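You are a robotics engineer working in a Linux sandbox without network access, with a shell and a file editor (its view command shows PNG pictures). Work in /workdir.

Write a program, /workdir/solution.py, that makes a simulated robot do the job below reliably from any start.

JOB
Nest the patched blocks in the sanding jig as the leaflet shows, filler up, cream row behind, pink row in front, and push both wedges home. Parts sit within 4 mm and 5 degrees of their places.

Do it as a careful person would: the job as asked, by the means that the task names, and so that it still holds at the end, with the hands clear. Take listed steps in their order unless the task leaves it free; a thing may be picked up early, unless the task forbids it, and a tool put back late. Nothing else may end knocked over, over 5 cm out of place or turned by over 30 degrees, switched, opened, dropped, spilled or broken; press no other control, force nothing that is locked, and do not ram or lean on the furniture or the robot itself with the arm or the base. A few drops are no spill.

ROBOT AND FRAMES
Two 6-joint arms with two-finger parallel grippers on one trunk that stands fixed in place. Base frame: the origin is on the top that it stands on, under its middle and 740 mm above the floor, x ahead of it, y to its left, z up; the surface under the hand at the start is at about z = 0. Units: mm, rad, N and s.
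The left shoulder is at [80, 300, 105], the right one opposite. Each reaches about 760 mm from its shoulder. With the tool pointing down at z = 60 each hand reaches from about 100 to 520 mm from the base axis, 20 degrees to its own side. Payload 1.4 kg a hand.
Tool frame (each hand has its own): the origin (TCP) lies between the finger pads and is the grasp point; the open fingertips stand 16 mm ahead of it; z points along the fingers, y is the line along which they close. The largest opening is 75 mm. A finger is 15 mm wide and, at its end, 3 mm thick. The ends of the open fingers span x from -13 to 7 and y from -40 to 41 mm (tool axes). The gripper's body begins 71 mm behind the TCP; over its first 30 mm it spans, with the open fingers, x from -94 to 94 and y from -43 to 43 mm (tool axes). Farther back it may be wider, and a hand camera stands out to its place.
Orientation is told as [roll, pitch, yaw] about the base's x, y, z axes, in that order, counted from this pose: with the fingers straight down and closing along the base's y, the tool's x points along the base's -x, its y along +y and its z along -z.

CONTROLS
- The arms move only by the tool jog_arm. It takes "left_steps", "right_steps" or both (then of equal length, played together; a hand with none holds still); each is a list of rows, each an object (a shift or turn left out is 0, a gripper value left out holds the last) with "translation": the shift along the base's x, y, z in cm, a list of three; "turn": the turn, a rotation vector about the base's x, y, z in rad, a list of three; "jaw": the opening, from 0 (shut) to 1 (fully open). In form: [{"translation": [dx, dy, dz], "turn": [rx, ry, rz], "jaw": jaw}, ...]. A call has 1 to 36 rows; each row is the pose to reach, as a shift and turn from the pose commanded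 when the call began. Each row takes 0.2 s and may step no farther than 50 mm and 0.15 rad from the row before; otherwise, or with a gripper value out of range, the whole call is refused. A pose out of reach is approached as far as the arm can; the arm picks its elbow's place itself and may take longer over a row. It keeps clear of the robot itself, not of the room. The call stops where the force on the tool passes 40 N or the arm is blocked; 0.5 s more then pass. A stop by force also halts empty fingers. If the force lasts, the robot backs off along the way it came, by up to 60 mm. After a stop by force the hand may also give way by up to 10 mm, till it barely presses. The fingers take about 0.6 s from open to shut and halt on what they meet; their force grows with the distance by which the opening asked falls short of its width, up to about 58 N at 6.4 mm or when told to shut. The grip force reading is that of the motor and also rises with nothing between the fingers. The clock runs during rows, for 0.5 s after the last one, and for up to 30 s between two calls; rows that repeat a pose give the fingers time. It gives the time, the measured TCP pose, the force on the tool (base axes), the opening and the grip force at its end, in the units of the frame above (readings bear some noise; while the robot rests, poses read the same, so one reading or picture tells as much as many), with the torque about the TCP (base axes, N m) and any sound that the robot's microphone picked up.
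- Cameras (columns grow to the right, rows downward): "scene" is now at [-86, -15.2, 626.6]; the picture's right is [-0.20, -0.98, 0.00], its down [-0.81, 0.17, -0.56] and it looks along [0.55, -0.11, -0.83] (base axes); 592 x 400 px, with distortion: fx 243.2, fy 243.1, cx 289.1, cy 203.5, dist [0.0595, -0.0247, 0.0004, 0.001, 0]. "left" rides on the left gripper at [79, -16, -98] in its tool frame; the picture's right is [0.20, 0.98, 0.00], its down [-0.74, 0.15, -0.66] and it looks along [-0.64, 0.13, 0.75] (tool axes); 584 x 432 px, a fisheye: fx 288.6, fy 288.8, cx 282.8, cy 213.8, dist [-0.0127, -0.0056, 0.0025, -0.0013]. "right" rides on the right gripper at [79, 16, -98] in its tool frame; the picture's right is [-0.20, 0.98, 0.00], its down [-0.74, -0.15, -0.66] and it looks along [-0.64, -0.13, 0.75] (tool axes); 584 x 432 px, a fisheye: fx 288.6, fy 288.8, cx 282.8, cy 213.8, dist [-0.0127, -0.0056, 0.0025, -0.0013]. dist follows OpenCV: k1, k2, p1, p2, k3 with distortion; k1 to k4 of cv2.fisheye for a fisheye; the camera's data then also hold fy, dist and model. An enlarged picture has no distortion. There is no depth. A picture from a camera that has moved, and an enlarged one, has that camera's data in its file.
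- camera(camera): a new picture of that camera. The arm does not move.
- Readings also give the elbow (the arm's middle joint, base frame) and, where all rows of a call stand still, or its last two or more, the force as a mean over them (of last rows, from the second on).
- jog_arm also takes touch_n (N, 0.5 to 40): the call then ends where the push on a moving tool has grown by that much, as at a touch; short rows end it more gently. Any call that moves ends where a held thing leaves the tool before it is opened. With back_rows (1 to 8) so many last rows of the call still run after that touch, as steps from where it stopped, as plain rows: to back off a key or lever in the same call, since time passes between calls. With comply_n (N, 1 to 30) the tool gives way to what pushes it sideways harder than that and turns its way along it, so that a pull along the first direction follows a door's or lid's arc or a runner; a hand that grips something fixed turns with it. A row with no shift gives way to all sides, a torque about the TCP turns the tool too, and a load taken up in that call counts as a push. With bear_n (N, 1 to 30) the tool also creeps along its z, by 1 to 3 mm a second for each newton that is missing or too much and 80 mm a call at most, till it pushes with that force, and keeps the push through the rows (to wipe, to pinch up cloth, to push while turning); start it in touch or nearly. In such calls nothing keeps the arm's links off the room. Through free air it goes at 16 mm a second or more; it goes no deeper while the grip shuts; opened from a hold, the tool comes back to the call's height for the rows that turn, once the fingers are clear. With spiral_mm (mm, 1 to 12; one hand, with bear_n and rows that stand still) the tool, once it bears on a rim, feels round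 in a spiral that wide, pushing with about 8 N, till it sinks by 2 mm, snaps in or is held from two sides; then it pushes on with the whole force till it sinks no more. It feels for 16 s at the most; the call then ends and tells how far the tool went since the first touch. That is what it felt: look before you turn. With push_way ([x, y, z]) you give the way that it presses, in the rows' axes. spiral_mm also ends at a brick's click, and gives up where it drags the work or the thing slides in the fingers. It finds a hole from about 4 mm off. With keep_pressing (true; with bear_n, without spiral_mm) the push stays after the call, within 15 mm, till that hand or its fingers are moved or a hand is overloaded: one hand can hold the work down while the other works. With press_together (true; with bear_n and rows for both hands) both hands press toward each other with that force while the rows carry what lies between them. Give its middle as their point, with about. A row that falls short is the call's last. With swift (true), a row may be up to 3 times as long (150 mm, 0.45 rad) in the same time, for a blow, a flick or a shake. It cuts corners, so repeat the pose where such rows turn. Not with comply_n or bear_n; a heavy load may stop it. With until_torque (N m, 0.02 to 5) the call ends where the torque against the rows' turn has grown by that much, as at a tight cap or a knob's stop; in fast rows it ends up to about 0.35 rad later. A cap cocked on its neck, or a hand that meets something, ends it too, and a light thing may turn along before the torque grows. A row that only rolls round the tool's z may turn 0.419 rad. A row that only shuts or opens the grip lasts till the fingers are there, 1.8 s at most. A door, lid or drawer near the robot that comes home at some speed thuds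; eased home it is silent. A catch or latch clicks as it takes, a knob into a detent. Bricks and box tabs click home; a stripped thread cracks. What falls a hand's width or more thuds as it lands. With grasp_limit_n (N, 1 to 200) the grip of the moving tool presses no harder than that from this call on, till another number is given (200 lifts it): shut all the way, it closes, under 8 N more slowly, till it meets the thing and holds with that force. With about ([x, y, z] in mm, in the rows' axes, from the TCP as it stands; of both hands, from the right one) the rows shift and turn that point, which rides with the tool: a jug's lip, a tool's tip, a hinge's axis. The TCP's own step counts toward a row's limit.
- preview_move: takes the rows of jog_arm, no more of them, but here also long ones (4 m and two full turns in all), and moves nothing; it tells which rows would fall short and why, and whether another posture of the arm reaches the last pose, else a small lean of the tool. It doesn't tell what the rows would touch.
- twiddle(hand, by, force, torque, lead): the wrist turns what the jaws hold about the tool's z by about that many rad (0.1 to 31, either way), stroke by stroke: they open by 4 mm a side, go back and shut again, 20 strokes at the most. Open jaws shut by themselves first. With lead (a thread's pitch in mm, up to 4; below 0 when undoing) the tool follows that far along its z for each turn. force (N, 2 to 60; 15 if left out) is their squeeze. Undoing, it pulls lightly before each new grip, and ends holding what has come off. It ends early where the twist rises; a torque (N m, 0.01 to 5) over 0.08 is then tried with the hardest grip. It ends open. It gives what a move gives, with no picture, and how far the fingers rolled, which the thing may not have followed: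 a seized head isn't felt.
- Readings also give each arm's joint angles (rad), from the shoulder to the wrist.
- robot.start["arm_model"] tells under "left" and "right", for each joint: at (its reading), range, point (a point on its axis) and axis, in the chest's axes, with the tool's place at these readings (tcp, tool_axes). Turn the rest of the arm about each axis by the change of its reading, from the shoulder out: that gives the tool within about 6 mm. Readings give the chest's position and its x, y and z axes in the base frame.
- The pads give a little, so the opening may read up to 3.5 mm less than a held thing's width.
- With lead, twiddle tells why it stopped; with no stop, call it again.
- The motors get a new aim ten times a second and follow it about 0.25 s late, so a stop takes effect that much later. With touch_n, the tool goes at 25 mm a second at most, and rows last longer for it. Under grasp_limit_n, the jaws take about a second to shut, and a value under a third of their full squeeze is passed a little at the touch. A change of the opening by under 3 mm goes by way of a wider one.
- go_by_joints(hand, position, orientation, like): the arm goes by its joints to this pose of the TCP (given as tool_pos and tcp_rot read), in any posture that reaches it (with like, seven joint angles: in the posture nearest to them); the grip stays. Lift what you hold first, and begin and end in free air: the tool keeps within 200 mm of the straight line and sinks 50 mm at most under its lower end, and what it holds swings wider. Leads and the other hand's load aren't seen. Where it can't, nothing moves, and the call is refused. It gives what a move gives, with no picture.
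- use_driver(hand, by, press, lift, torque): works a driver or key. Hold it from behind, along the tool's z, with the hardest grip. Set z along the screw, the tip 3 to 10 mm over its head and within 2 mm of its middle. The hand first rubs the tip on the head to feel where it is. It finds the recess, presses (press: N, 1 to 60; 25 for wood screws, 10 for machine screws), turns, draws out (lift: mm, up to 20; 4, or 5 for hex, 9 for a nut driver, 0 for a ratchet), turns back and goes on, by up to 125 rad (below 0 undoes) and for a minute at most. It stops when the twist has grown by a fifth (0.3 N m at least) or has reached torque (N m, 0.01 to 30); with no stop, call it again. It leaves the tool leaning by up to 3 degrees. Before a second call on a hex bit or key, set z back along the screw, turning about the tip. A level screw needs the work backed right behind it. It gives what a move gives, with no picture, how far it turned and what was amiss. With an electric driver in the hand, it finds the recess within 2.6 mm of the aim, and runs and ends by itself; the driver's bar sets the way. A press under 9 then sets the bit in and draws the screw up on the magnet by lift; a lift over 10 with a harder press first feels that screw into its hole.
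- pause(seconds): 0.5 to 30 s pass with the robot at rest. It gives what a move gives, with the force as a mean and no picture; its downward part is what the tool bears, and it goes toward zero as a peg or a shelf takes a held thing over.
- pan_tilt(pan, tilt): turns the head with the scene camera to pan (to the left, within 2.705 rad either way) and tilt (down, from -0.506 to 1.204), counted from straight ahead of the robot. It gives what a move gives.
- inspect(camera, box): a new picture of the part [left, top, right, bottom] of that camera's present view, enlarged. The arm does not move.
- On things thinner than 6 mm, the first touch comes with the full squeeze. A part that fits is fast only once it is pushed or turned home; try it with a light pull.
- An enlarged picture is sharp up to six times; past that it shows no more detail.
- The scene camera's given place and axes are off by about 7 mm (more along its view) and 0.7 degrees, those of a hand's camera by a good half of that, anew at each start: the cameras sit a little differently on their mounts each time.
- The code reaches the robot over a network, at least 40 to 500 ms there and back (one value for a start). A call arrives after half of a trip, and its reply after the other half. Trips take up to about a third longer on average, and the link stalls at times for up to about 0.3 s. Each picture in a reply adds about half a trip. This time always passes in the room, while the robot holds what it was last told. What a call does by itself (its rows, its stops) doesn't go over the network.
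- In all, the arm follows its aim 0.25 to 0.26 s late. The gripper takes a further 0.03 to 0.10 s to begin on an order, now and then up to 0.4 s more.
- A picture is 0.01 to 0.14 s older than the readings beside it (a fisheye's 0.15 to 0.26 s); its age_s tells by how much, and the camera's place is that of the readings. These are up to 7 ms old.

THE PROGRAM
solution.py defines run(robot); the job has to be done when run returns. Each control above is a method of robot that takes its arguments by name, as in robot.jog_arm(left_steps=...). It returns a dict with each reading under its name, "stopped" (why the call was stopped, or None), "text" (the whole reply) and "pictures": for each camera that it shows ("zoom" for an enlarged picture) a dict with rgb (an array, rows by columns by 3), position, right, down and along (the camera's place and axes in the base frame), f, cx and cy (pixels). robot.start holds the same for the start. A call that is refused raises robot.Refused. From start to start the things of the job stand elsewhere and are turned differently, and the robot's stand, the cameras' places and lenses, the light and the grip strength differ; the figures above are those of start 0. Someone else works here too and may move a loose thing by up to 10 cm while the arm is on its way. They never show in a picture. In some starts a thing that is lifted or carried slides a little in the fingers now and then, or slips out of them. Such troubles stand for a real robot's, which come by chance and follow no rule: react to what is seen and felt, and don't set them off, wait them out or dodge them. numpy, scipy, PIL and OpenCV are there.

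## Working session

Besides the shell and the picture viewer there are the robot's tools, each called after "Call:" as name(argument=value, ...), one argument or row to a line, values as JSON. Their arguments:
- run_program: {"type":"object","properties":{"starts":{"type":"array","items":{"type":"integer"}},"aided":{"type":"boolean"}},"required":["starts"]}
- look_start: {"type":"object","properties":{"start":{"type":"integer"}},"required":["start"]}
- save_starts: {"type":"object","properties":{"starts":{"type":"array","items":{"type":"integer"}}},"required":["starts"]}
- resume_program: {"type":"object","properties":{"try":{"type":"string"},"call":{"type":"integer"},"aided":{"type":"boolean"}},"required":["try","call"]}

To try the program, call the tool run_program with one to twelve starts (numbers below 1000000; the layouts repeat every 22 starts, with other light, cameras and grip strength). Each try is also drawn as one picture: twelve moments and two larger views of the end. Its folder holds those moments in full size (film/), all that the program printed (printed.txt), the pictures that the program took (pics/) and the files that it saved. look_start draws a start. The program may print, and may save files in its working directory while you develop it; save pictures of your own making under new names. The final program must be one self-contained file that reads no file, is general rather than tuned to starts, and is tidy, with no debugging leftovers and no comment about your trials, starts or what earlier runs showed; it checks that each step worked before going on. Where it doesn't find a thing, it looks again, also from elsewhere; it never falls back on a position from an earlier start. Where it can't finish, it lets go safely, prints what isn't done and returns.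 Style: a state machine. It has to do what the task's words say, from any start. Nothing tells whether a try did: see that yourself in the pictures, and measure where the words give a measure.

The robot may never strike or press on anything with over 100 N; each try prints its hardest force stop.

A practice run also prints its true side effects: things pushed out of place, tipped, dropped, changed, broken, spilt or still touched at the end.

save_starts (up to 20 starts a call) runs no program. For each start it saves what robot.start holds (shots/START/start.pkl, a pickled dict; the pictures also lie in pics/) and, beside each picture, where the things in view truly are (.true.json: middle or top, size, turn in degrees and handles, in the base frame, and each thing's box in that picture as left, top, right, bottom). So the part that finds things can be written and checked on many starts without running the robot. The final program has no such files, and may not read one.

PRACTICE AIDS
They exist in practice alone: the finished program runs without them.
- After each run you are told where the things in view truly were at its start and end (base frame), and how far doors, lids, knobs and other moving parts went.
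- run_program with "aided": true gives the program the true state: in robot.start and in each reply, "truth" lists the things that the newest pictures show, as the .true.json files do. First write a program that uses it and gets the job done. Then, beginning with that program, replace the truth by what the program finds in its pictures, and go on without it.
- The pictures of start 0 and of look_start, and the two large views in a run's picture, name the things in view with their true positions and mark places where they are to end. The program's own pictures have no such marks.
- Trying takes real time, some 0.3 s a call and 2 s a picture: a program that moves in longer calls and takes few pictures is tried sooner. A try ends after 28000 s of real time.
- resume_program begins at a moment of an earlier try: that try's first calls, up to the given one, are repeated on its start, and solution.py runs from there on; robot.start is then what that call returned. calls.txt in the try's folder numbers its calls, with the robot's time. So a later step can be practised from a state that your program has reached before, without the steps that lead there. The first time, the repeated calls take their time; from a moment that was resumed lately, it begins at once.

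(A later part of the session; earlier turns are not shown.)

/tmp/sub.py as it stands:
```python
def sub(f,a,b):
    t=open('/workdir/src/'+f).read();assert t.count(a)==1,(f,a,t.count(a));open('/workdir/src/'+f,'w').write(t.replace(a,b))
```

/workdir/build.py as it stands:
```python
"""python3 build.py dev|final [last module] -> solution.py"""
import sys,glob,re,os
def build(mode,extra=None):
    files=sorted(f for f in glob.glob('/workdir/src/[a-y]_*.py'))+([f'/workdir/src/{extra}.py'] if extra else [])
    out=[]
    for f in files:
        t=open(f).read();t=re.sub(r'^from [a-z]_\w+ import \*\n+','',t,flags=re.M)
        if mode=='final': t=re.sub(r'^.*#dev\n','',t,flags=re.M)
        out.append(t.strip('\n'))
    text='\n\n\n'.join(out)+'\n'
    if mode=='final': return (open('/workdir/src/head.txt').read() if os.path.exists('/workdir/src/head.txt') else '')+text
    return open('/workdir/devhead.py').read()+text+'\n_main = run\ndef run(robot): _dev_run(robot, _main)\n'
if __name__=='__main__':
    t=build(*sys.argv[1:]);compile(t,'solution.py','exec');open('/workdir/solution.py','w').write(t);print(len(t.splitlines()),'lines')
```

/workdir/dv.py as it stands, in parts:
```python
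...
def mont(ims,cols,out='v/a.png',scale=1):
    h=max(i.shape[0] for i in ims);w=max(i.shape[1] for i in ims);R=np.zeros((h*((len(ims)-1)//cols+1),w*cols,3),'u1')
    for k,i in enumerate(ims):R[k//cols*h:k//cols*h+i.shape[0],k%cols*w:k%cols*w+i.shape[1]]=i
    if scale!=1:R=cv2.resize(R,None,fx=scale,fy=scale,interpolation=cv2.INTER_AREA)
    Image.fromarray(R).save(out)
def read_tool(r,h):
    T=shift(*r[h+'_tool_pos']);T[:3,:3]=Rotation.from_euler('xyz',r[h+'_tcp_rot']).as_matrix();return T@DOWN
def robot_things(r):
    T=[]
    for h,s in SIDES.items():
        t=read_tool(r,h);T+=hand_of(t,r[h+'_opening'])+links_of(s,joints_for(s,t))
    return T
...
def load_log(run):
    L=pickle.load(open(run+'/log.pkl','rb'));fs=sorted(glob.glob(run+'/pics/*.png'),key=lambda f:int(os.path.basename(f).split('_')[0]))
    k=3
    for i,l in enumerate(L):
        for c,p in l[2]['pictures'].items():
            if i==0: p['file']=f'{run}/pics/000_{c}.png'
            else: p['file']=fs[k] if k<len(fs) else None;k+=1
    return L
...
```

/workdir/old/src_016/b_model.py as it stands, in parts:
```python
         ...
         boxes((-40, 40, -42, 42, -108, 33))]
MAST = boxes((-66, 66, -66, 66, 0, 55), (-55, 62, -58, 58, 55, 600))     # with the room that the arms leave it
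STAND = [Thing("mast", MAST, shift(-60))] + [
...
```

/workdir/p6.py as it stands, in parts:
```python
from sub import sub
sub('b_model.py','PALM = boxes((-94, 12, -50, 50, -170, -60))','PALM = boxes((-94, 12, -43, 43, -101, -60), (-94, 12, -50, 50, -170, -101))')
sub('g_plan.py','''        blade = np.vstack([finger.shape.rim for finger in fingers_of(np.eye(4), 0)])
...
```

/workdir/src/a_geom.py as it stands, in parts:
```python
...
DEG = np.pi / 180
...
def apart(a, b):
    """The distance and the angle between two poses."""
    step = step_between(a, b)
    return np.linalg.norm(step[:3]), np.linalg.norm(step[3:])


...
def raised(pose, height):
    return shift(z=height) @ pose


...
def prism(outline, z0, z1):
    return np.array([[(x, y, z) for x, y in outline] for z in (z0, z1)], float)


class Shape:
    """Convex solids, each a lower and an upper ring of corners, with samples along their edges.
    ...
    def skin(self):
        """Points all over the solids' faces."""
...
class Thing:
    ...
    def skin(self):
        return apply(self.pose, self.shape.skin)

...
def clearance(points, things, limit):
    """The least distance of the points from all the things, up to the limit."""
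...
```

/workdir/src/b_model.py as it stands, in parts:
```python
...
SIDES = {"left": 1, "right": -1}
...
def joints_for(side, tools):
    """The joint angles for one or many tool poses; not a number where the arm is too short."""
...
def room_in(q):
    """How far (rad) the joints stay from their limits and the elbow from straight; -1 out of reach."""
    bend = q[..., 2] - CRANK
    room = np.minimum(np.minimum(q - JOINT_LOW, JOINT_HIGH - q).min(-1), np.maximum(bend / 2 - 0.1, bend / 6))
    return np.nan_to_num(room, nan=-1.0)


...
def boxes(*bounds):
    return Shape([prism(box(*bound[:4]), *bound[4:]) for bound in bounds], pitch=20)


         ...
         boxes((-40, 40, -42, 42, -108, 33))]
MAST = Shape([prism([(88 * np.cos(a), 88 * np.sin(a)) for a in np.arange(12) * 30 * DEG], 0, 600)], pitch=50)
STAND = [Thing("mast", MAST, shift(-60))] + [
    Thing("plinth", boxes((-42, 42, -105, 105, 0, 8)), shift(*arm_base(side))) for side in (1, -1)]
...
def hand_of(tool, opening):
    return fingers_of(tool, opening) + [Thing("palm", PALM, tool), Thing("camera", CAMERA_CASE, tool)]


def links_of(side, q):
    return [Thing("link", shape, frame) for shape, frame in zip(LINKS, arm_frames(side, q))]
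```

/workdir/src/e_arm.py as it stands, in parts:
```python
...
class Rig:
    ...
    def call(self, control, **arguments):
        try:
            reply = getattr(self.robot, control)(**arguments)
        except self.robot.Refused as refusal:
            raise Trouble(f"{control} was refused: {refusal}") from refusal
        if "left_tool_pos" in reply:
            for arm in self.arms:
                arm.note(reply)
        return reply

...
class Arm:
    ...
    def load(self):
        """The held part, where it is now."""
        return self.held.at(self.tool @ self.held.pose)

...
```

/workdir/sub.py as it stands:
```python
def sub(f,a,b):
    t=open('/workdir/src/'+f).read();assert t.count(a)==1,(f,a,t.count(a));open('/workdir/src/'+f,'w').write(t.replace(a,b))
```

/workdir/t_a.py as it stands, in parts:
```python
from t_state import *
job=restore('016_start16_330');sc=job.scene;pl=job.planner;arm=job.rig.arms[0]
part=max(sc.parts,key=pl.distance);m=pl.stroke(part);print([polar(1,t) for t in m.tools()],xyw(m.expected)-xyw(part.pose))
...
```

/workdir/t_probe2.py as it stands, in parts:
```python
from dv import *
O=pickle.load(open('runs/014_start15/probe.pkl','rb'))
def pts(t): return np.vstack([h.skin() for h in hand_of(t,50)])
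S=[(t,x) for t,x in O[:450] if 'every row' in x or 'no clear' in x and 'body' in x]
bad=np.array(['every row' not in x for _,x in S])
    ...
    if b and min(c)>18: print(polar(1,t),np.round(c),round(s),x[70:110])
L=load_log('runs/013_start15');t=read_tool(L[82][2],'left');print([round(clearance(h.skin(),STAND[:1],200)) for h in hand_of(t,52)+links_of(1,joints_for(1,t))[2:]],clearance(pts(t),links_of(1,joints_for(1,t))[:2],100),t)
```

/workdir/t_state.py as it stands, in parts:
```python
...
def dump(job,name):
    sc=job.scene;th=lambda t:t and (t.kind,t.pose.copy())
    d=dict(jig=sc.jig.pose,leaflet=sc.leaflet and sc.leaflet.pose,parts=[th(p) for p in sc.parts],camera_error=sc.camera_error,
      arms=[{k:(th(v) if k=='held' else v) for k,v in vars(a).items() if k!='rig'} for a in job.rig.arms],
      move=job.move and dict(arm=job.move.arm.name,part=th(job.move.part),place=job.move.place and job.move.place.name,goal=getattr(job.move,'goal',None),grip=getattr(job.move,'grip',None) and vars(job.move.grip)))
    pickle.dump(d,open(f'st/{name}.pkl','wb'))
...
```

```bash
cd /workdir && cat > t_mast.py <<'E'
from dv import *
def cl(t,op,side):
    H=hand_of(t,op)
    out=[]
    for h in H:
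        P=h.skin(); out.append(np.hypot(P[:,0]+60,P[:,1]).min())
    return np.round([min(out[:2]),out[2],out[3]])
for r in ['013_start15','015_start10','015_start15','016_start15','016_start16','016_start9','009_start15','009_start16']:
    try:L=load_log('runs/'+r)
    except Exception as e: print(r,e);continue
    best={}
    for i,l in enumerate(L):
        d=l[2]
        if 'left_tool_pos' not in d: continue
        for h,s in SIDES.items():
            if l[0]=='jog_arm' and h+'_steps' in l[1]:
                t=read_tool(d,h);c=cl(t,d[h+'_opening'],s)
                if 'out of reach' in d['text']: print(r,i,h,'BAR',c,t[:3,3].round(),d['text'][d['text'].find('out of reach')-60:][:220].replace('\n',' '))
                elif c.min()<115: print(r,i,h,'ok',c,t[:3,3].round())
O=pickle.load(open('runs/014_start15/probe.pkl','rb'))
S=[(t,x) for t,x in O[:450] if 'every row' in x or 'no clear' in x and 'body' in x]
rows=[(cl(t,50,1),'every row' in x) for t,x in S]
for k in range(3):
    print(k,'ok min',sorted(c[k] for c,o in rows if o)[:10])
print(sorted([tuple(c) for c,o in rows if not o],key=lambda c:-min(c))[:30])
E
python3 t_mast.py 2>&1 | cut -c1-330 | head -90
```

```text
013_start15 79 left ok [104.  68. 166.] [100.  83.  78.]
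013_start15 81 left ok [102.  67. 164.] [99. 81. 57.]
013_start15 82 left BAR [102.  67. 164.] [99. 81. 57.] 65, 1.6, -0.579] left_elbow: [60.7, 278.0, 371.3] left hand out of reach, approached as far as the arm can: row 1 (row 1: the arm would meet the robot's body; short by 3.0 mm and 0.0 rad) right_tool_pos: [-184.8, -525.3,
013_start15 83 left ok [101.  66. 164.] [98. 82. 57.]
013_start15 84 left ok [101.  66. 164.] [98. 81. 95.]
013_start15 96 left ok [120.  96. 177.] [121.  80. 125.]
013_start15 97 left ok [102.  67. 163.] [98. 81. 77.]
013_start15 99 left ok [101.  67. 163.] [98. 79. 57.]
013_start15 100 left BAR [101.  67. 163.] [98. 80. 57.] , 1.592, -0.574] left_elbow: [59.2, 276.1, 369.5] left hand out of reach, approached as far as the arm can: row 1 (row 1: the arm would meet the robot's body; short by 3.0 mm and 0.0 rad) right_tool_pos: [-184.8, -525.3,
013_start15 101 left ok [101.  68. 163.] [99. 80. 56.]
013_start15 102 left ok [102.  70. 165.] [100.  80.  95.]
013_start15 114 left ok [121.  96. 178.] [121.  83. 125.]
013_start15 115 left ok [103.  68. 165.] [99. 82. 78.]
013_start15 117 left ok [103.  68. 165.] [99. 81. 57.]
013_start15 118 left BAR [103.  68. 164.] [99. 81. 57.] , 1.593, -0.583] left_elbow: [60.4, 275.4, 367.8] left hand out of reach, approached as far as the arm can: row 1 (row 1: the arm would meet the robot's body; short by 3.0 mm and 0.0 rad) right_tool_pos: [-184.7, -525.2,
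013_start15 119 left ok [102.  68. 164.] [100.  81.  56.]
013_start15 120 left ok [102.  69. 164.] [101.  80.  94.]
013_start15 132 left ok [121.  97. 178.] [122.  81. 125.]
013_start15 133 left ok [102.  67. 163.] [99. 80. 77.]
013_start15 135 left ok [101.  66. 163.] [98. 80. 57.]
013_start15 136 left BAR [101.  67. 163.] [98. 80. 57.] , 1.595, -0.574] left_elbow: [59.3, 277.0, 366.8] left hand out of reach, approached as far as the arm can: row 2 (row 2: the arm would meet the robot's body; short by 8.0 mm and 0.0 rad) right_tool_pos: [-184.7, -525.2,
013_start15 137 left ok [100.  67. 163.] [98. 80. 57.]
013_start15 138 left ok [100.  67. 163.] [99. 80. 94.]
013_start15 150 left ok [121.  96. 178.] [121.  82. 127.]
013_start15 151 left ok [102.  67. 163.] [99. 80. 79.]
013_start15 153 left ok [102.  67. 164.] [98. 81. 58.]
013_start15 154 left BAR [102.  67. 164.] [98. 81. 58.] , 1.595, -0.578] left_elbow: [58.6, 276.3, 368.9] left hand out of reach, approached as far as the arm can: row 1 (row 1: the arm would meet the robot's body; short by 3.0 mm and 0.0 rad) right_tool_pos: [-184.7, -525.2,
013_start15 155 left ok [101.  66. 163.] [98. 81. 57.]
013_start15 156 left ok [101.  67. 164.] [99. 81. 95.]
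013_start15 168 left ok [119.  94. 175.] [120.  79. 122.]
013_start15 169 left ok [102.  67. 163.] [98. 80. 76.]
013_start15 171 left ok [102.  68. 164.] [99. 80. 57.]
013_start15 172 left BAR [102.  68. 164.] [99. 80. 57.] , 1.592, -0.581] left_elbow: [63.6, 274.3, 369.4] left hand out of reach, approached as far as the arm can: row 2 (row 2: the arm would meet the robot's body; short by 8.0 mm and 0.0 rad) right_tool_pos: [-184.6, -525.1,
013_start15 173 left ok [101.  67. 164.] [99. 80. 57.]
013_start15 174 left ok [102.  68. 165.] [100.  81.  95.]
013_start15 186 left ok [122.  97. 178.] [123.  82. 126.]
013_start15 187 left ok [103.  67. 164.] [99. 81. 79.]
013_start15 189 left ok [103.  67. 164.] [99. 82. 57.]
013_start15 190 left BAR [103.  67. 164.] [99. 82. 57.] , 1.599, -0.583] left_elbow: [63.9, 274.8, 369.0] left hand out of reach, approached as far as the arm can: row 2 (row 2: the arm would meet the robot's body; short by 9.0 mm and 0.0 rad) right_tool_pos: [-184.6, -525.1,
013_start15 191 left ok [102.  67. 164.] [99. 82. 57.]
013_start15 192 left ok [102.  68. 164.] [100.  80.  96.]
013_start15 204 left ok [121.  96. 177.] [122.  80. 128.]
013_start15 205 left ok [102.  68. 163.] [100.  79.  78.]
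013_start15 207 left ok [102.  68. 164.] [99. 80. 57.]
013_start15 208 left BAR [102.  67. 163.] [99. 80. 57.] , 1.593, -0.578] left_elbow: [61.8, 275.8, 367.3] left hand out of reach, approached as far as the arm can: row 2 (row 2: the arm would meet the robot's body; short by 9.0 mm and 0.0 rad) right_tool_pos: [-184.6, -525.1,
013_start15 209 left ok [101.  67. 164.] [99. 80. 57.]
013_start15 210 left ok [102.  68. 164.] [100.  80.  95.]
015_start10 305 right ok [84. 88. 99.] [75. -4. 71.]
015_start10 307 right BAR [ 91.  89. 100.] [76. -5. 67.]  1.52, -0.11] right_elbow: [63.8, -238.3, 368.2] right hand out of reach, approached as far as the arm can: row 2 (row 2: the arm would meet the robot's body; short by 10.0 mm and 0.0 rad) right joints allow a turn about
015_start10 308 right ok [88. 88. 99.] [75. -5. 65.]
015_start10 309 right ok [ 89.  90. 100.] [ 76.  -3. 104.]
015_start10 319 right ok [ 88.  92. 116.] [ 80. -36.  99.]
015_start10 320 right ok [ 87.  90. 116.] [ 79. -37.  72.]
015_start10 322 right BAR [ 92.  89. 114.] [ 78. -35.  55.] .522, -0.124] right_elbow: [61.6, -267.6, 370.0] right hand out of reach, approached as far as the arm can: row 3 (row 3: the arm would meet the robot's body; short by 6.0 mm and 0.0 rad) right joints allow a turn about 
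015_start10 323 right ok [ 90.  90. 114.] [ 78. -35.  54.]
015_start10 324 right ok [ 91.  91. 115.] [ 80. -36.  92.]
015_start10 334 right ok [86. 90. 94.] [73. 31. 95.]
015_start10 335 right ok [86. 90. 94.] [74. 31. 70.]
015_start10 337 right BAR [94. 91. 95.] [75. 32. 66.] .538, -0.093] right_elbow: [66.8, -166.5, 345.7] right hand out of reach, approached as far as the arm can: row 2 (row 2: the arm would meet the robot's body; short by 10.0 mm and 0.0 rad) right joints allow a turn about
015_start10 338 right ok [91. 91. 95.] [74. 32. 64.]
015_start10 339 right ok [90. 90. 94.] [ 73.  33. 102.]
015_start10 349 right ok [ 86.  89. 127.] [ 78. -39. 101.]
015_start10 350 right ok [ 87.  90. 126.] [ 79. -38.  77.]
015_start10 352 right ok [ 92.  88. 126.] [ 77. -39.  49.]
015_start10 353 right ok [ 91.  88. 125.] [ 77. -38.  31.]
015_start10 354 right ok [100.  88. 125.] [ 77. -38.  30.]
015_start10 355 right ok [102.  90. 128.] [ 79. -40.  72.]
015_start10 431 right ok [185. 181. 105.] [151.   4.  76.]
015_start10 433 right ok [183. 179. 103.] [149.   4.  49.]
015_start10 434 right ok [184. 179. 103.] [149.   5.  33.]
015_start10 435 right ok [186. 179. 103.] [149.   5.  32.]
015_start10 436 right ok [187. 180. 104.] [150.   6.  74.]
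015_start15 332 left ok [131. 113. 203.] [98. 87. 75.]
015_start15 334 left ok [130. 113. 203.] [98. 86. 52.]
015_start15 335 left ok [130. 113. 203.] [98. 87. 30.]
015_start15 336 left ok [134. 113. 203.] [98. 86. 30.]
015_start15 337 left ok [134. 114. 204.] [99. 86. 73.]
015_start15 383 left ok [111. 114. 121.] [ 89. -74. 129.]
015_start15 384 left ok [101. 104. 111.] [ 77. -74.  86.]
015_start15 386 left ok [101. 104. 111.] [ 76. -75.  57.]
015_start15 387 left ok [101. 104. 111.] [ 76. -76.  43.]
015_start15 388 left ok [110. 104. 111.] [ 76. -77.  43.]
015_start15 389 left ok [110. 105. 112.] [ 76. -77.  84.]
015_start15 431 left ok [189. 190. 114.] [149.  13.  83.]
015_start15 433 left ok [188. 189. 113.] [148.  12.  52.]
015_start15 434 left ok [187. 188. 112.] [147.  11.  38.]
015_start15 435 left ok [189. 188. 112.] [146.  11.  37.]
015_start15 436 left ok [190. 189. 114.] [148.  11.  81.]
016_start15 244 left BAR [863. 764. 781.] [777. 402.  72.] , 1.525, 1.628] left_elbow: [331.6, 360.1, 163.5] left hand out of reach, approached as far as the arm can: row 2 (row 2: the arm is stretched; short by 4.0 mm and 0.017 rad) right_tool_pos: [-184.9, -525.1, 127.2] right
016_start16 480 right ok [105.  77. 126.] [ 74. -77.  84.]
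```

```bash
cd /workdir && python3 t_mast.py 2>&1 | grep -v "^013\|^015" | cut -c1-900 | sed 's/np.float64//g' | awk '{ if ($4=="BAR") print substr($0,1,70) " ... " substr($0, index($0,"(row"), 90); else print }' | head -70
```

```text
016_start15 244 left BAR [863. 764. 781.] [777. 402.  72.] , 1.525, 1. ... (row 2: the arm is stretched; short by 4.0 mm and 0.017 rad) right_tool_pos: [-184.9, -525
016_start16 480 right ok [105.  77. 126.] [ 74. -77.  84.]
016_start16 482 right ok [103.  75. 124.] [ 72. -76.  50.]
016_start16 529 left ok [180.  98. 207.] [206.  -9.  82.]
016_start16 531 left ok [178.  96. 206.] [204. -10.  54.]
016_start16 532 left ok [178.  96. 206.] [205. -10.  38.]
016_start16 533 left ok [179.  96. 205.] [204. -10.  37.]
016_start16 534 left ok [180.  96. 206.] [205. -10.  80.]
016_start16 663 left BAR [171. 168. 204.] [130. 124.  59.] , 1.477, -0 ... (row 3: the arm would meet the robot's body; short by 3.0 mm and 0.0 rad) right_tool_pos: 
016_start16 678 left BAR [171. 169. 202.] [129. 124.  61.] 4, 1.489, - ... (row 3: the arm would meet the robot's body; short by 7.0 mm and 0.0 rad) right_tool_pos: 
016_start16 693 left BAR [170. 168. 202.] [128. 124.  60.] 9, 1.487, - ... (row 3: the arm would meet the robot's body; short by 4.0 mm and 0.0 rad) right_tool_pos: 
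016_start9 115 left BAR [240. 198. 275.] [144. 250.  50.] , 1.702, -0. ... (row 2: the arm would meet the robot's body; short by 6.0 mm and 0.0 rad) right_tool_pos: 
0 ok min [(48.0), (52.0), (57.0), (61.0), (61.0), (66.0), (69.0), (70.0), (71.0), (72.0)]
1 ok min [(40.0), (44.0), (48.0), (51.0), (53.0), (53.0), (53.0), (53.0), (54.0), (55.0)]
2 ok min [(32.0), (41.0), (42.0), (43.0), (46.0), (48.0), (52.0), (52.0), (53.0), (54.0)]
[((223.0), (228.0), (234.0)), ((179.0), (160.0), (208.0)), ((166.0), (151.0), (209.0)), ((155.0), (139.0), (218.0)), ((139.0), (152.0), (180.0)), ((145.0), (137.0), (197.0)), ((148.0), (118.0), (219.0)), ((115.0), (113.0), (156.0)), ((132.0), (105.0), (182.0)), ((141.0), (105.0), (208.0)), ((134.0), (117.0), (92.0)), ((137.0), (92.0), (198.0)), ((115.0), (92.0), (188.0)), ((113.0), (86.0), (182.0)), ((76.0), (90.0), (91.0)), ((73.0), np
```

```bash
cd /workdir && cat > t_mast2.py <<'E'
from dv import *
O=pickle.load(open('runs/014_start15/probe.pkl','rb'))
S=[(t,x) for t,x in O[:450] if 'every row' in x or 'no clear' in x and 'body' in x]
print(len(S),sum('every row' in x for _,x in S), min(t[2,3] for t,_ in S),max(t[2,3] for t,_ in S))
ok=[(t,50) for t,x in S if 'every row' in x]
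bar=[]
for r in ['013_start15','015_start10','015_start15','016_start16']:
    for i,l in enumerate(load_log('runs/'+r)):
        d=l[2]
        if 'left_tool_pos' not in d or l[0]!='jog_arm': continue
        for h in SIDES:
            if h+'_steps' in l[1]:
                t=read_tool(d,h)
                if np.hypot(t[0,3]+60,t[1,3])<230: (bar if 'out of reach' in d['text'] else ok).append((t,d[h+'_opening']))
ims=[]
for z0,z1 in ((0,40),(40,60),(60,80),(80,100),(100,125),(125,150),(150,200),(200,300)):
    im=np.full((480,480,3),255,'u1')
    px=lambda p:(int(240-p[1]*1.6),int(240-(p[0]+60)*1.6))
    for r in (50,70,88): cv2.circle(im,(240,240),int(r*1.6),(190,190,190),1)
    for L,cols in ((ok,((0,160,0),(0,160,0),(0,0,255),(0,200,200))),(bar,((255,0,0),)*4)):
      for t,o in L:
        for h,c in zip(hand_of(t,o),cols):
            P=h.skin();P=P[(P[:,2]>=z0)&(P[:,2]<z1)]
            for p in P:
                for sg in (1,-1) if L is ok else (1,): cv2.circle(im,px(p*[1,sg,1]),1,c,-1)
    cv2.putText(im,f'{z0}-{z1}',(200,245),0,.6,(0,0,0),2);ims.append(im)
mont(ims,4)
E
python3 t_mast2.py
```

```text
427 369 10.582735958723106 119.93519351553273
```

View /workdir/v/a.png

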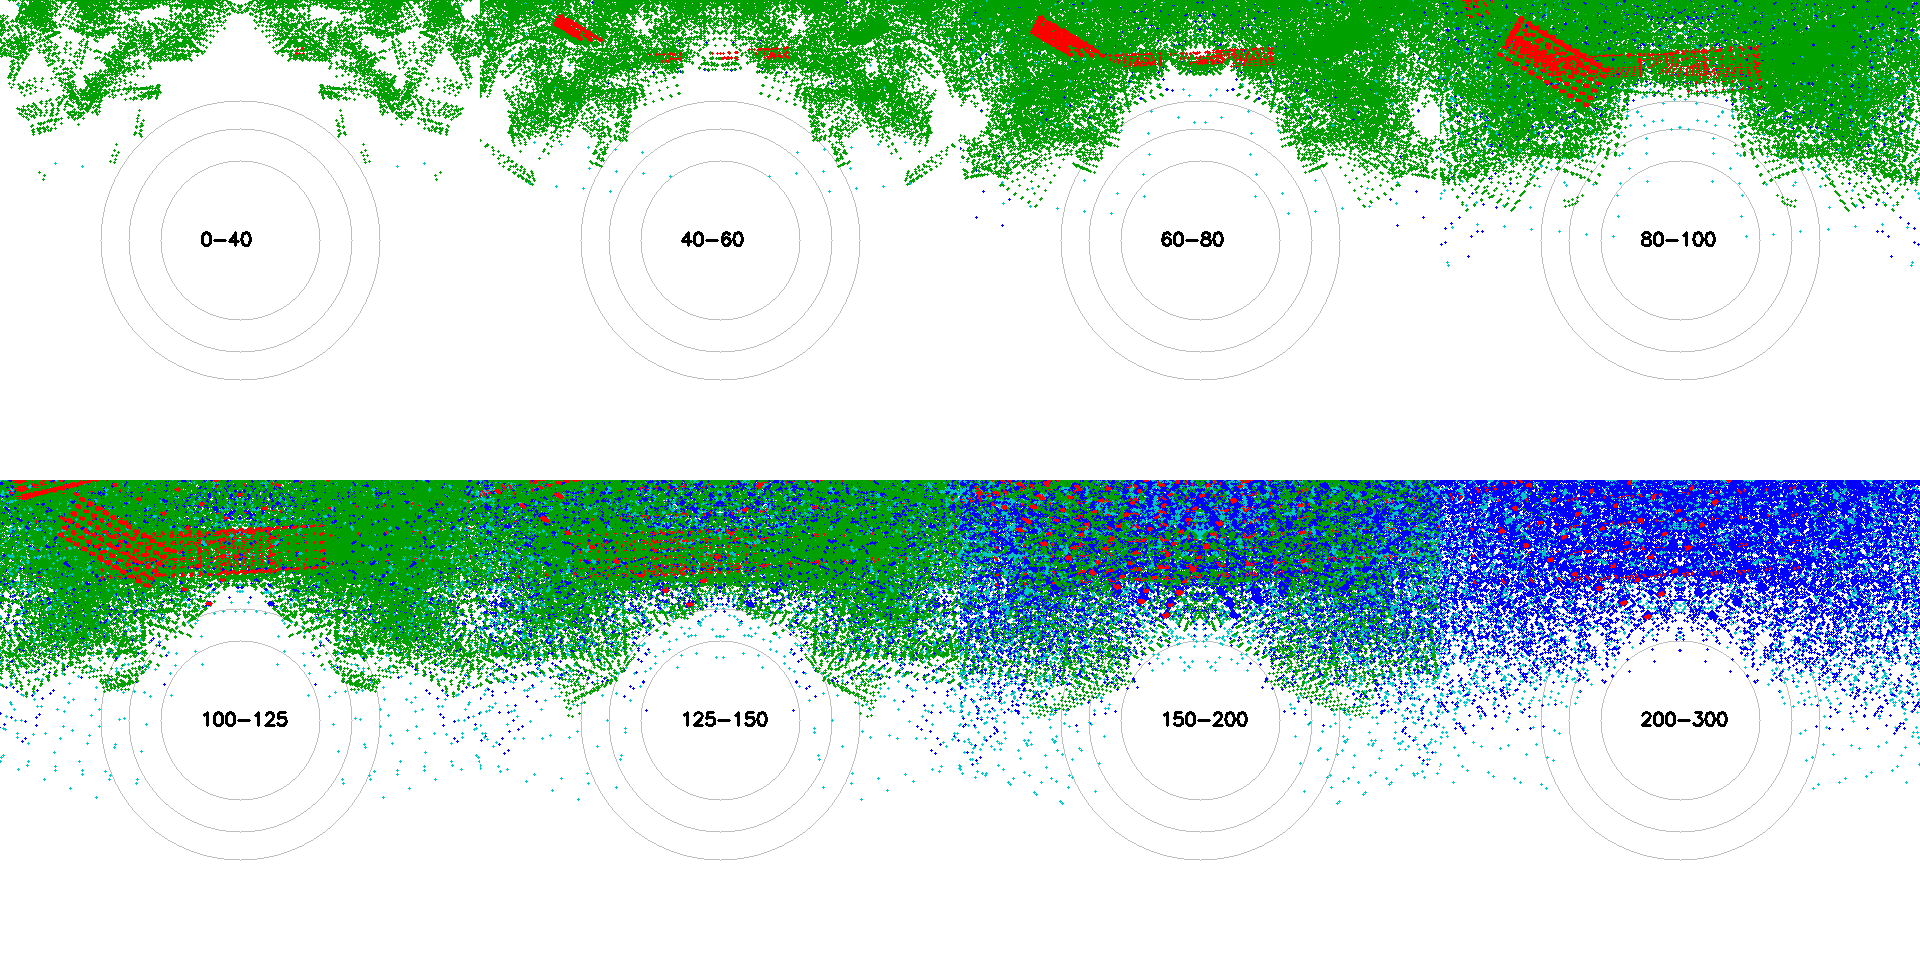

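```bash
cd /workdir && cat > t_mast3.py <<'E'
from dv import *
from scipy.optimize import differential_evolution
O=pickle.load(open('runs/014_start15/probe.pkl','rb'))
S=[(t,'every row' not in x,1,50,1.) for t,x in O[:450] if 'every row' in x or 'no clear' in x and 'body' in x]
for r in ['013_start15','015_start10','015_start15','016_start16']:
    seen=[]
    for i,l in enumerate(load_log('runs/'+r)):
        d=l[2]
        if 'left_tool_pos' not in d or l[0]!='jog_arm': continue
        for h,s in SIDES.items():
            if h+'_steps' in l[1]:
                t=read_tool(d,h);b='out of reach' in d['text']
                if np.hypot(t[0,3]+60,t[1,3])<200 and not any(apart(t,u)[0]<4 for u in seen):
                    seen.append(t);S.append((raised(t,-8) if b else t,b,s,d[h+'_opening'],3. if b else 1.))
# drop self-collision cases
S=[x for x in S if clearance(np.vstack([h.skin() for h in hand_of(x[0],x[3])]),links_of(x[2],joints_for(x[2],x[0]))[:2],40)>25]
T=np.array([x[0] for x in S]);B=np.array([x[1] for x in S]);W=np.array([x[4] for x in S])
pickle.dump(S,open('st/mastdata.pkl','wb'))
print(len(S),B.sum())
def sd(P,R,H,hx,hy,cx):
    q=np.stack([np.abs(P[...,0]-cx)-hx,np.abs(P[...,1])-hy,P[...,2]-H],-1)
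    return np.linalg.norm(np.maximum(q,0),axis=-1)+np.minimum(q.max(-1),0)-R
def score(p):
    c=np.array([[p[0],0,p[1],1],[p[2],0,p[3],1]]);P=(T@c.T).transpose(0,2,1)[...,:3]
    P=P[:,:1]+(P[:,1:]-P[:,:1])*np.linspace(0,1,5)[None,:,None]
    a=sd(P,p[4],p[5],p[6],p[7],-60).min(1)
    m=(np.hypot(P[...,0]+60,P[...,1])-p[8]).min(1)
    return np.minimum(a,m)
def loss(p):
    s=score(p);return (W*np.log1p(np.exp(np.clip(np.where(B,s,-s)/2,-30,6)))).sum()
for seed in range(3):
    r=differential_evolution(loss,[(-60,40),(-60,16),(-60,60),(-200,-30),(0,130),(-40,200),(0,120),(0,150),(30,150)],seed=seed,maxiter=250,popsize=15,tol=1e-4)
    s=score(r.x);print(r.x.round(),round(r.fun,1),'bad missed',np.sort(s[B&(s>0)]).round(),'ok flagged',np.sort(s[~B&(s<0)]).round())
E
timeout 500 python3 t_mast3.py
```

```text
409 44
[ -10.  -60.  -47. -113.   67.   89.   85.   13.  112.] 62.4 bad missed [ 0.  1.  1.  3.  3.  6. 15. 19. 20. 20. 27. 42.] ok flagged [-6. -3. -2. -2. -1. -0.]
[ -11.  -60.  -45. -112.   80.   86.   72.   10.  112.] 62.5 bad missed [ 0.  1.  2.  2.  3.  3.  5. 14. 18. 19. 21. 29. 42.] ok flagged [-4. -3. -2. -1. -1. -0. -0. -0.]
[ -10.  -60.  -47. -113.   67.   89.   85.   13.  112.] 62.4 bad missed [ 0.  1.  1.  3.  3.  6. 15. 19. 20. 20. 27. 42.] ok flagged [-6. -3. -2. -2. -1. -0.]
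```

```bash
cd /workdir && sed -n 120,132p old/src_016/g_plan.py; cat > t_mast4.py <<'E'
from dv import *
S=pickle.load(open('st/mastdata.pkl','rb'))
T=np.array([x[0] for x in S]);B=np.array([x[1] for x in S]);W=np.array([x[4] for x in S])
for c,o in (([-30,0,-100,1],[-60,0]),([-25,0,-80,1],[-60,0]),([-25,0,-80,1],[0,0]),([-25,0,-80,1],[-20,0])):
    d=np.linalg.norm((T@c)[:,:2]-o,axis=1)
    print(c,o,'bad',np.sort(d[B]).round()[::2],'real bad',d[W>1].round(),'ok',np.sort(d[~B]).round()[:60:3])
d=np.linalg.norm((T@[-25,0,-80,1])[:,:3]-[-20,0,40],axis=1)
print('3d bad',np.sort(d[B]).round()[::2],'real bad',d[W>1].round(),'ok',np.sort(d[~B]).round()[:60:3])
E
python3 t_mast4.py
```

```text
def grip_costs(arm, poses, grips, lift):
    """How awkward each grip is on a part at each of the poses; infinite where the arm can't."""
    tools = np.asarray(poses)[..., None, :, :] @ np.array([grip.pose for grip in grips])
    room = np.minimum(arm.room(tools), arm.room(raised(tools, lift)))
    from_mast = np.linalg.norm((tools @ [-30, 0, -100, 1])[..., :2] - STAND[0].pose[:2, 3], axis=-1)
    costs = 0.06 / np.maximum(room, 0.06) + [grip.cost / 2 for grip in grips] + np.clip((170 - from_mast) / 15, 0, 3)
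    costs += 3 * mishaps(arm.shunned, tools, 150)
    return np.where((room > 0.06) & (costs < 9), costs, np.inf)


class Transfer:
[-30, 0, -100, 1] [-60, 0] bad [ 98. 107. 111. 115. 115. 117. 118. 118. 121. 122. 125. 126. 127. 128. 129. 137. 142. 151. 154. 162. 167. 173.] real bad [139. 142. 151.] ok [113. 125. 127. 129. 133. 137. 138. 138. 142. 142. 144. 145. 147. 149. 150. 150. 151. 151. 152. 153.]
[-25, 0, -80, 1] [-60, 0] bad [ 98. 108. 111. 115. 116. 118. 120. 121. 122. 125. 126. 127. 130. 131. 134. 138. 142. 147. 154. 162. 170. 174.] real bad [138. 142. 149.] ok [112. 125. 128. 133. 136. 138. 139. 141. 143. 144. 144. 145. 147. 148. 149. 149. 151. 154. 154. 155.]
[-25, 0, -80, 1] [0, 0] bad [ 39.  56.  57.  62.  65.  67.  68.  72.  73.  74.  77.  81.  83.  87.  92.  93.  97.  98. 103. 111. 112. 121.] real bad [78. 83. 97.] ok [ 66.  78.  84.  85.  86.  87.  90.  92.  92.  93.  94.  95.  97.  99. 100. 101. 101. 103. 104. 106.]
[-25, 0, -80, 1] [-20, 0] bad [ 58.  74.  76.  78.  82.  83.  85.  87.  88.  89.  92.  93.  99. 101. 103. 108. 112. 113. 117. 123. 130. 138.] real bad [ 98. 102. 113.] ok [ 85.  97.  98.  99. 102. 104. 104. 105. 108. 110. 111. 111. 112. 112. 115. 116. 118. 119. 120. 120.]
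3d bad [ 85. 102. 105. 108. 110. 112. 115. 121. 123. 123. 127. 128. 129. 134. 139. 141. 146. 148. 173. 173. 176. 183.] real bad [141. 136. 149.] ok [126. 134. 137. 139. 140. 142. 147. 149. 150. 151. 152. 155. 156. 157. 160. 161. 161. 162. 164. 165.]
```

```bash
cd /workdir && python3 - <<'E'
from sub import sub
sub('b_model.py','MAST = Shape([prism([(88 * np.cos(a), 88 * np.sin(a)) for a in np.arange(12) * 30 * DEG], 0, 600)], pitch=50)','MAST = boxes((-66, 66, -66, 66, 0, 55), (-55, 62, -58, 58, 55, 600))     # with the room that the arms leave it')
sub('g_plan.py','''    costs = 0.06 / np.maximum(room, 0.06) + [grip.cost / 2 for grip in grips]
''','''    from_mast = np.linalg.norm((tools @ [-30, 0, -100, 1])[..., :2] - STAND[0].pose[:2, 3], axis=-1)
    costs = 0.06 / np.maximum(room, 0.06) + [grip.cost / 2 for grip in grips] + np.clip((170 - from_mast) / 12, 0, 4)
''')
E
(timeout 550 python3 t_plan.py 16 > v/p16.txt 2>&1 &) ; timeout 550 python3 t_plan.py 15 19; sleep 5; cat v/p16.txt
```

```text
15 117 39 SpL-45 SLIDEp(583>493,turn64,len104,lean29,z15) SLIDEc(595>554,turn-24,len55,lean30,z14) SpL10 SLIDEc(673>587,turn22,len95,lean50,z22) ScL-40 ScL-30 SLIDEw(703>719,turn-37,len69,lean45,z18) SLIDEw(719>619,turn5,len104,lean45,z18) SLIDEw(619>549,turn-21,len105,lean30,z7) SwL-15 SLIDEp(724>666,turn-9,len104,lean65,z28) ScL-10 SLIDEp(666>582,turn-44,len95,lean45,z26) ScL-10 SpL-35 bL5 cL25 cL-40~5 cR-10 cR-20 cR-30 cL-35 pR-10 pL0 pL-25 pL10 pL5 SLIDEp(221>302,turn0,len99,lean0,z26) pL0 bL0~5 pushl wL-10 pushl SwR0 wR-5 pushl
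19 66 4 SpR-10 SpR-40 ScR-20 SLIDEp(627>583,turn11,len69,lean40,z14) SpR-35 SLIDEw(673>611,turn42,len90,lean45,z21) SLIDEw(611>542,turn-19,len105,lean30,z9) SwR-35 SLIDEc(718>677,turn44,len69,lean59,z26) ScR-25 SLIDEc(677>586,turn-31,len105,lean50,z26) ScR-35 bR10 cL-10 ScL0 cL-15 ScR0 cR35 cR30 ScR-25 cR30 ScR-10 cL-25 pR10 pR10 pR0 pL-15 pR0 SpL25 pR10 bR0 pushr wL-35 pushr wR-15 pushr
16 126 28 ScL-15 SLIDEp(618>527,turn64,len105,lean40,z15) SpL-30 SLIDEc(629>579,turn-32,len65,lean40,z15) ScL-35 SLIDEw(680>652,turn30,len104,lean40,z18) SLIDEw(652>617,turn35,len104,lean40,z18) SLIDEw(617>612,turn42,len90,lean29,z8) SpL-10 SpL15 SLIDEc(705>632,turn-34,len85,lean60,z25) SLIDEc(632>580,turn-20,len69,lean40,z14) SLIDEc(580>496,turn-40,len94,lean30,z14) ScL10 SLIDEp(775>786,turn17,len20,lean70,z17) SLIDEp(786>705,turn0,len104,lean75,z29) SLIDEp(705>625,turn29,len104,lean60,z25) SpL-40 bL10 cL35 cL25 cR-10 cR-20 ScL-5 cL25 ScR25 cL25 pL0 pR-20 pL-30 pL-25 pL10 pL10 bL-5 pushl wR-30 pushl SLIDEw(565>470,turn0,len105,lean29,z19) SwR-15 wR-5 pushl
```

```bash
cd /workdir && python3 build.py dev && rm -rf old/src_017 && cp -r src old/src_017 && python3 -c "import solution"
```

```text
2293 lines
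```

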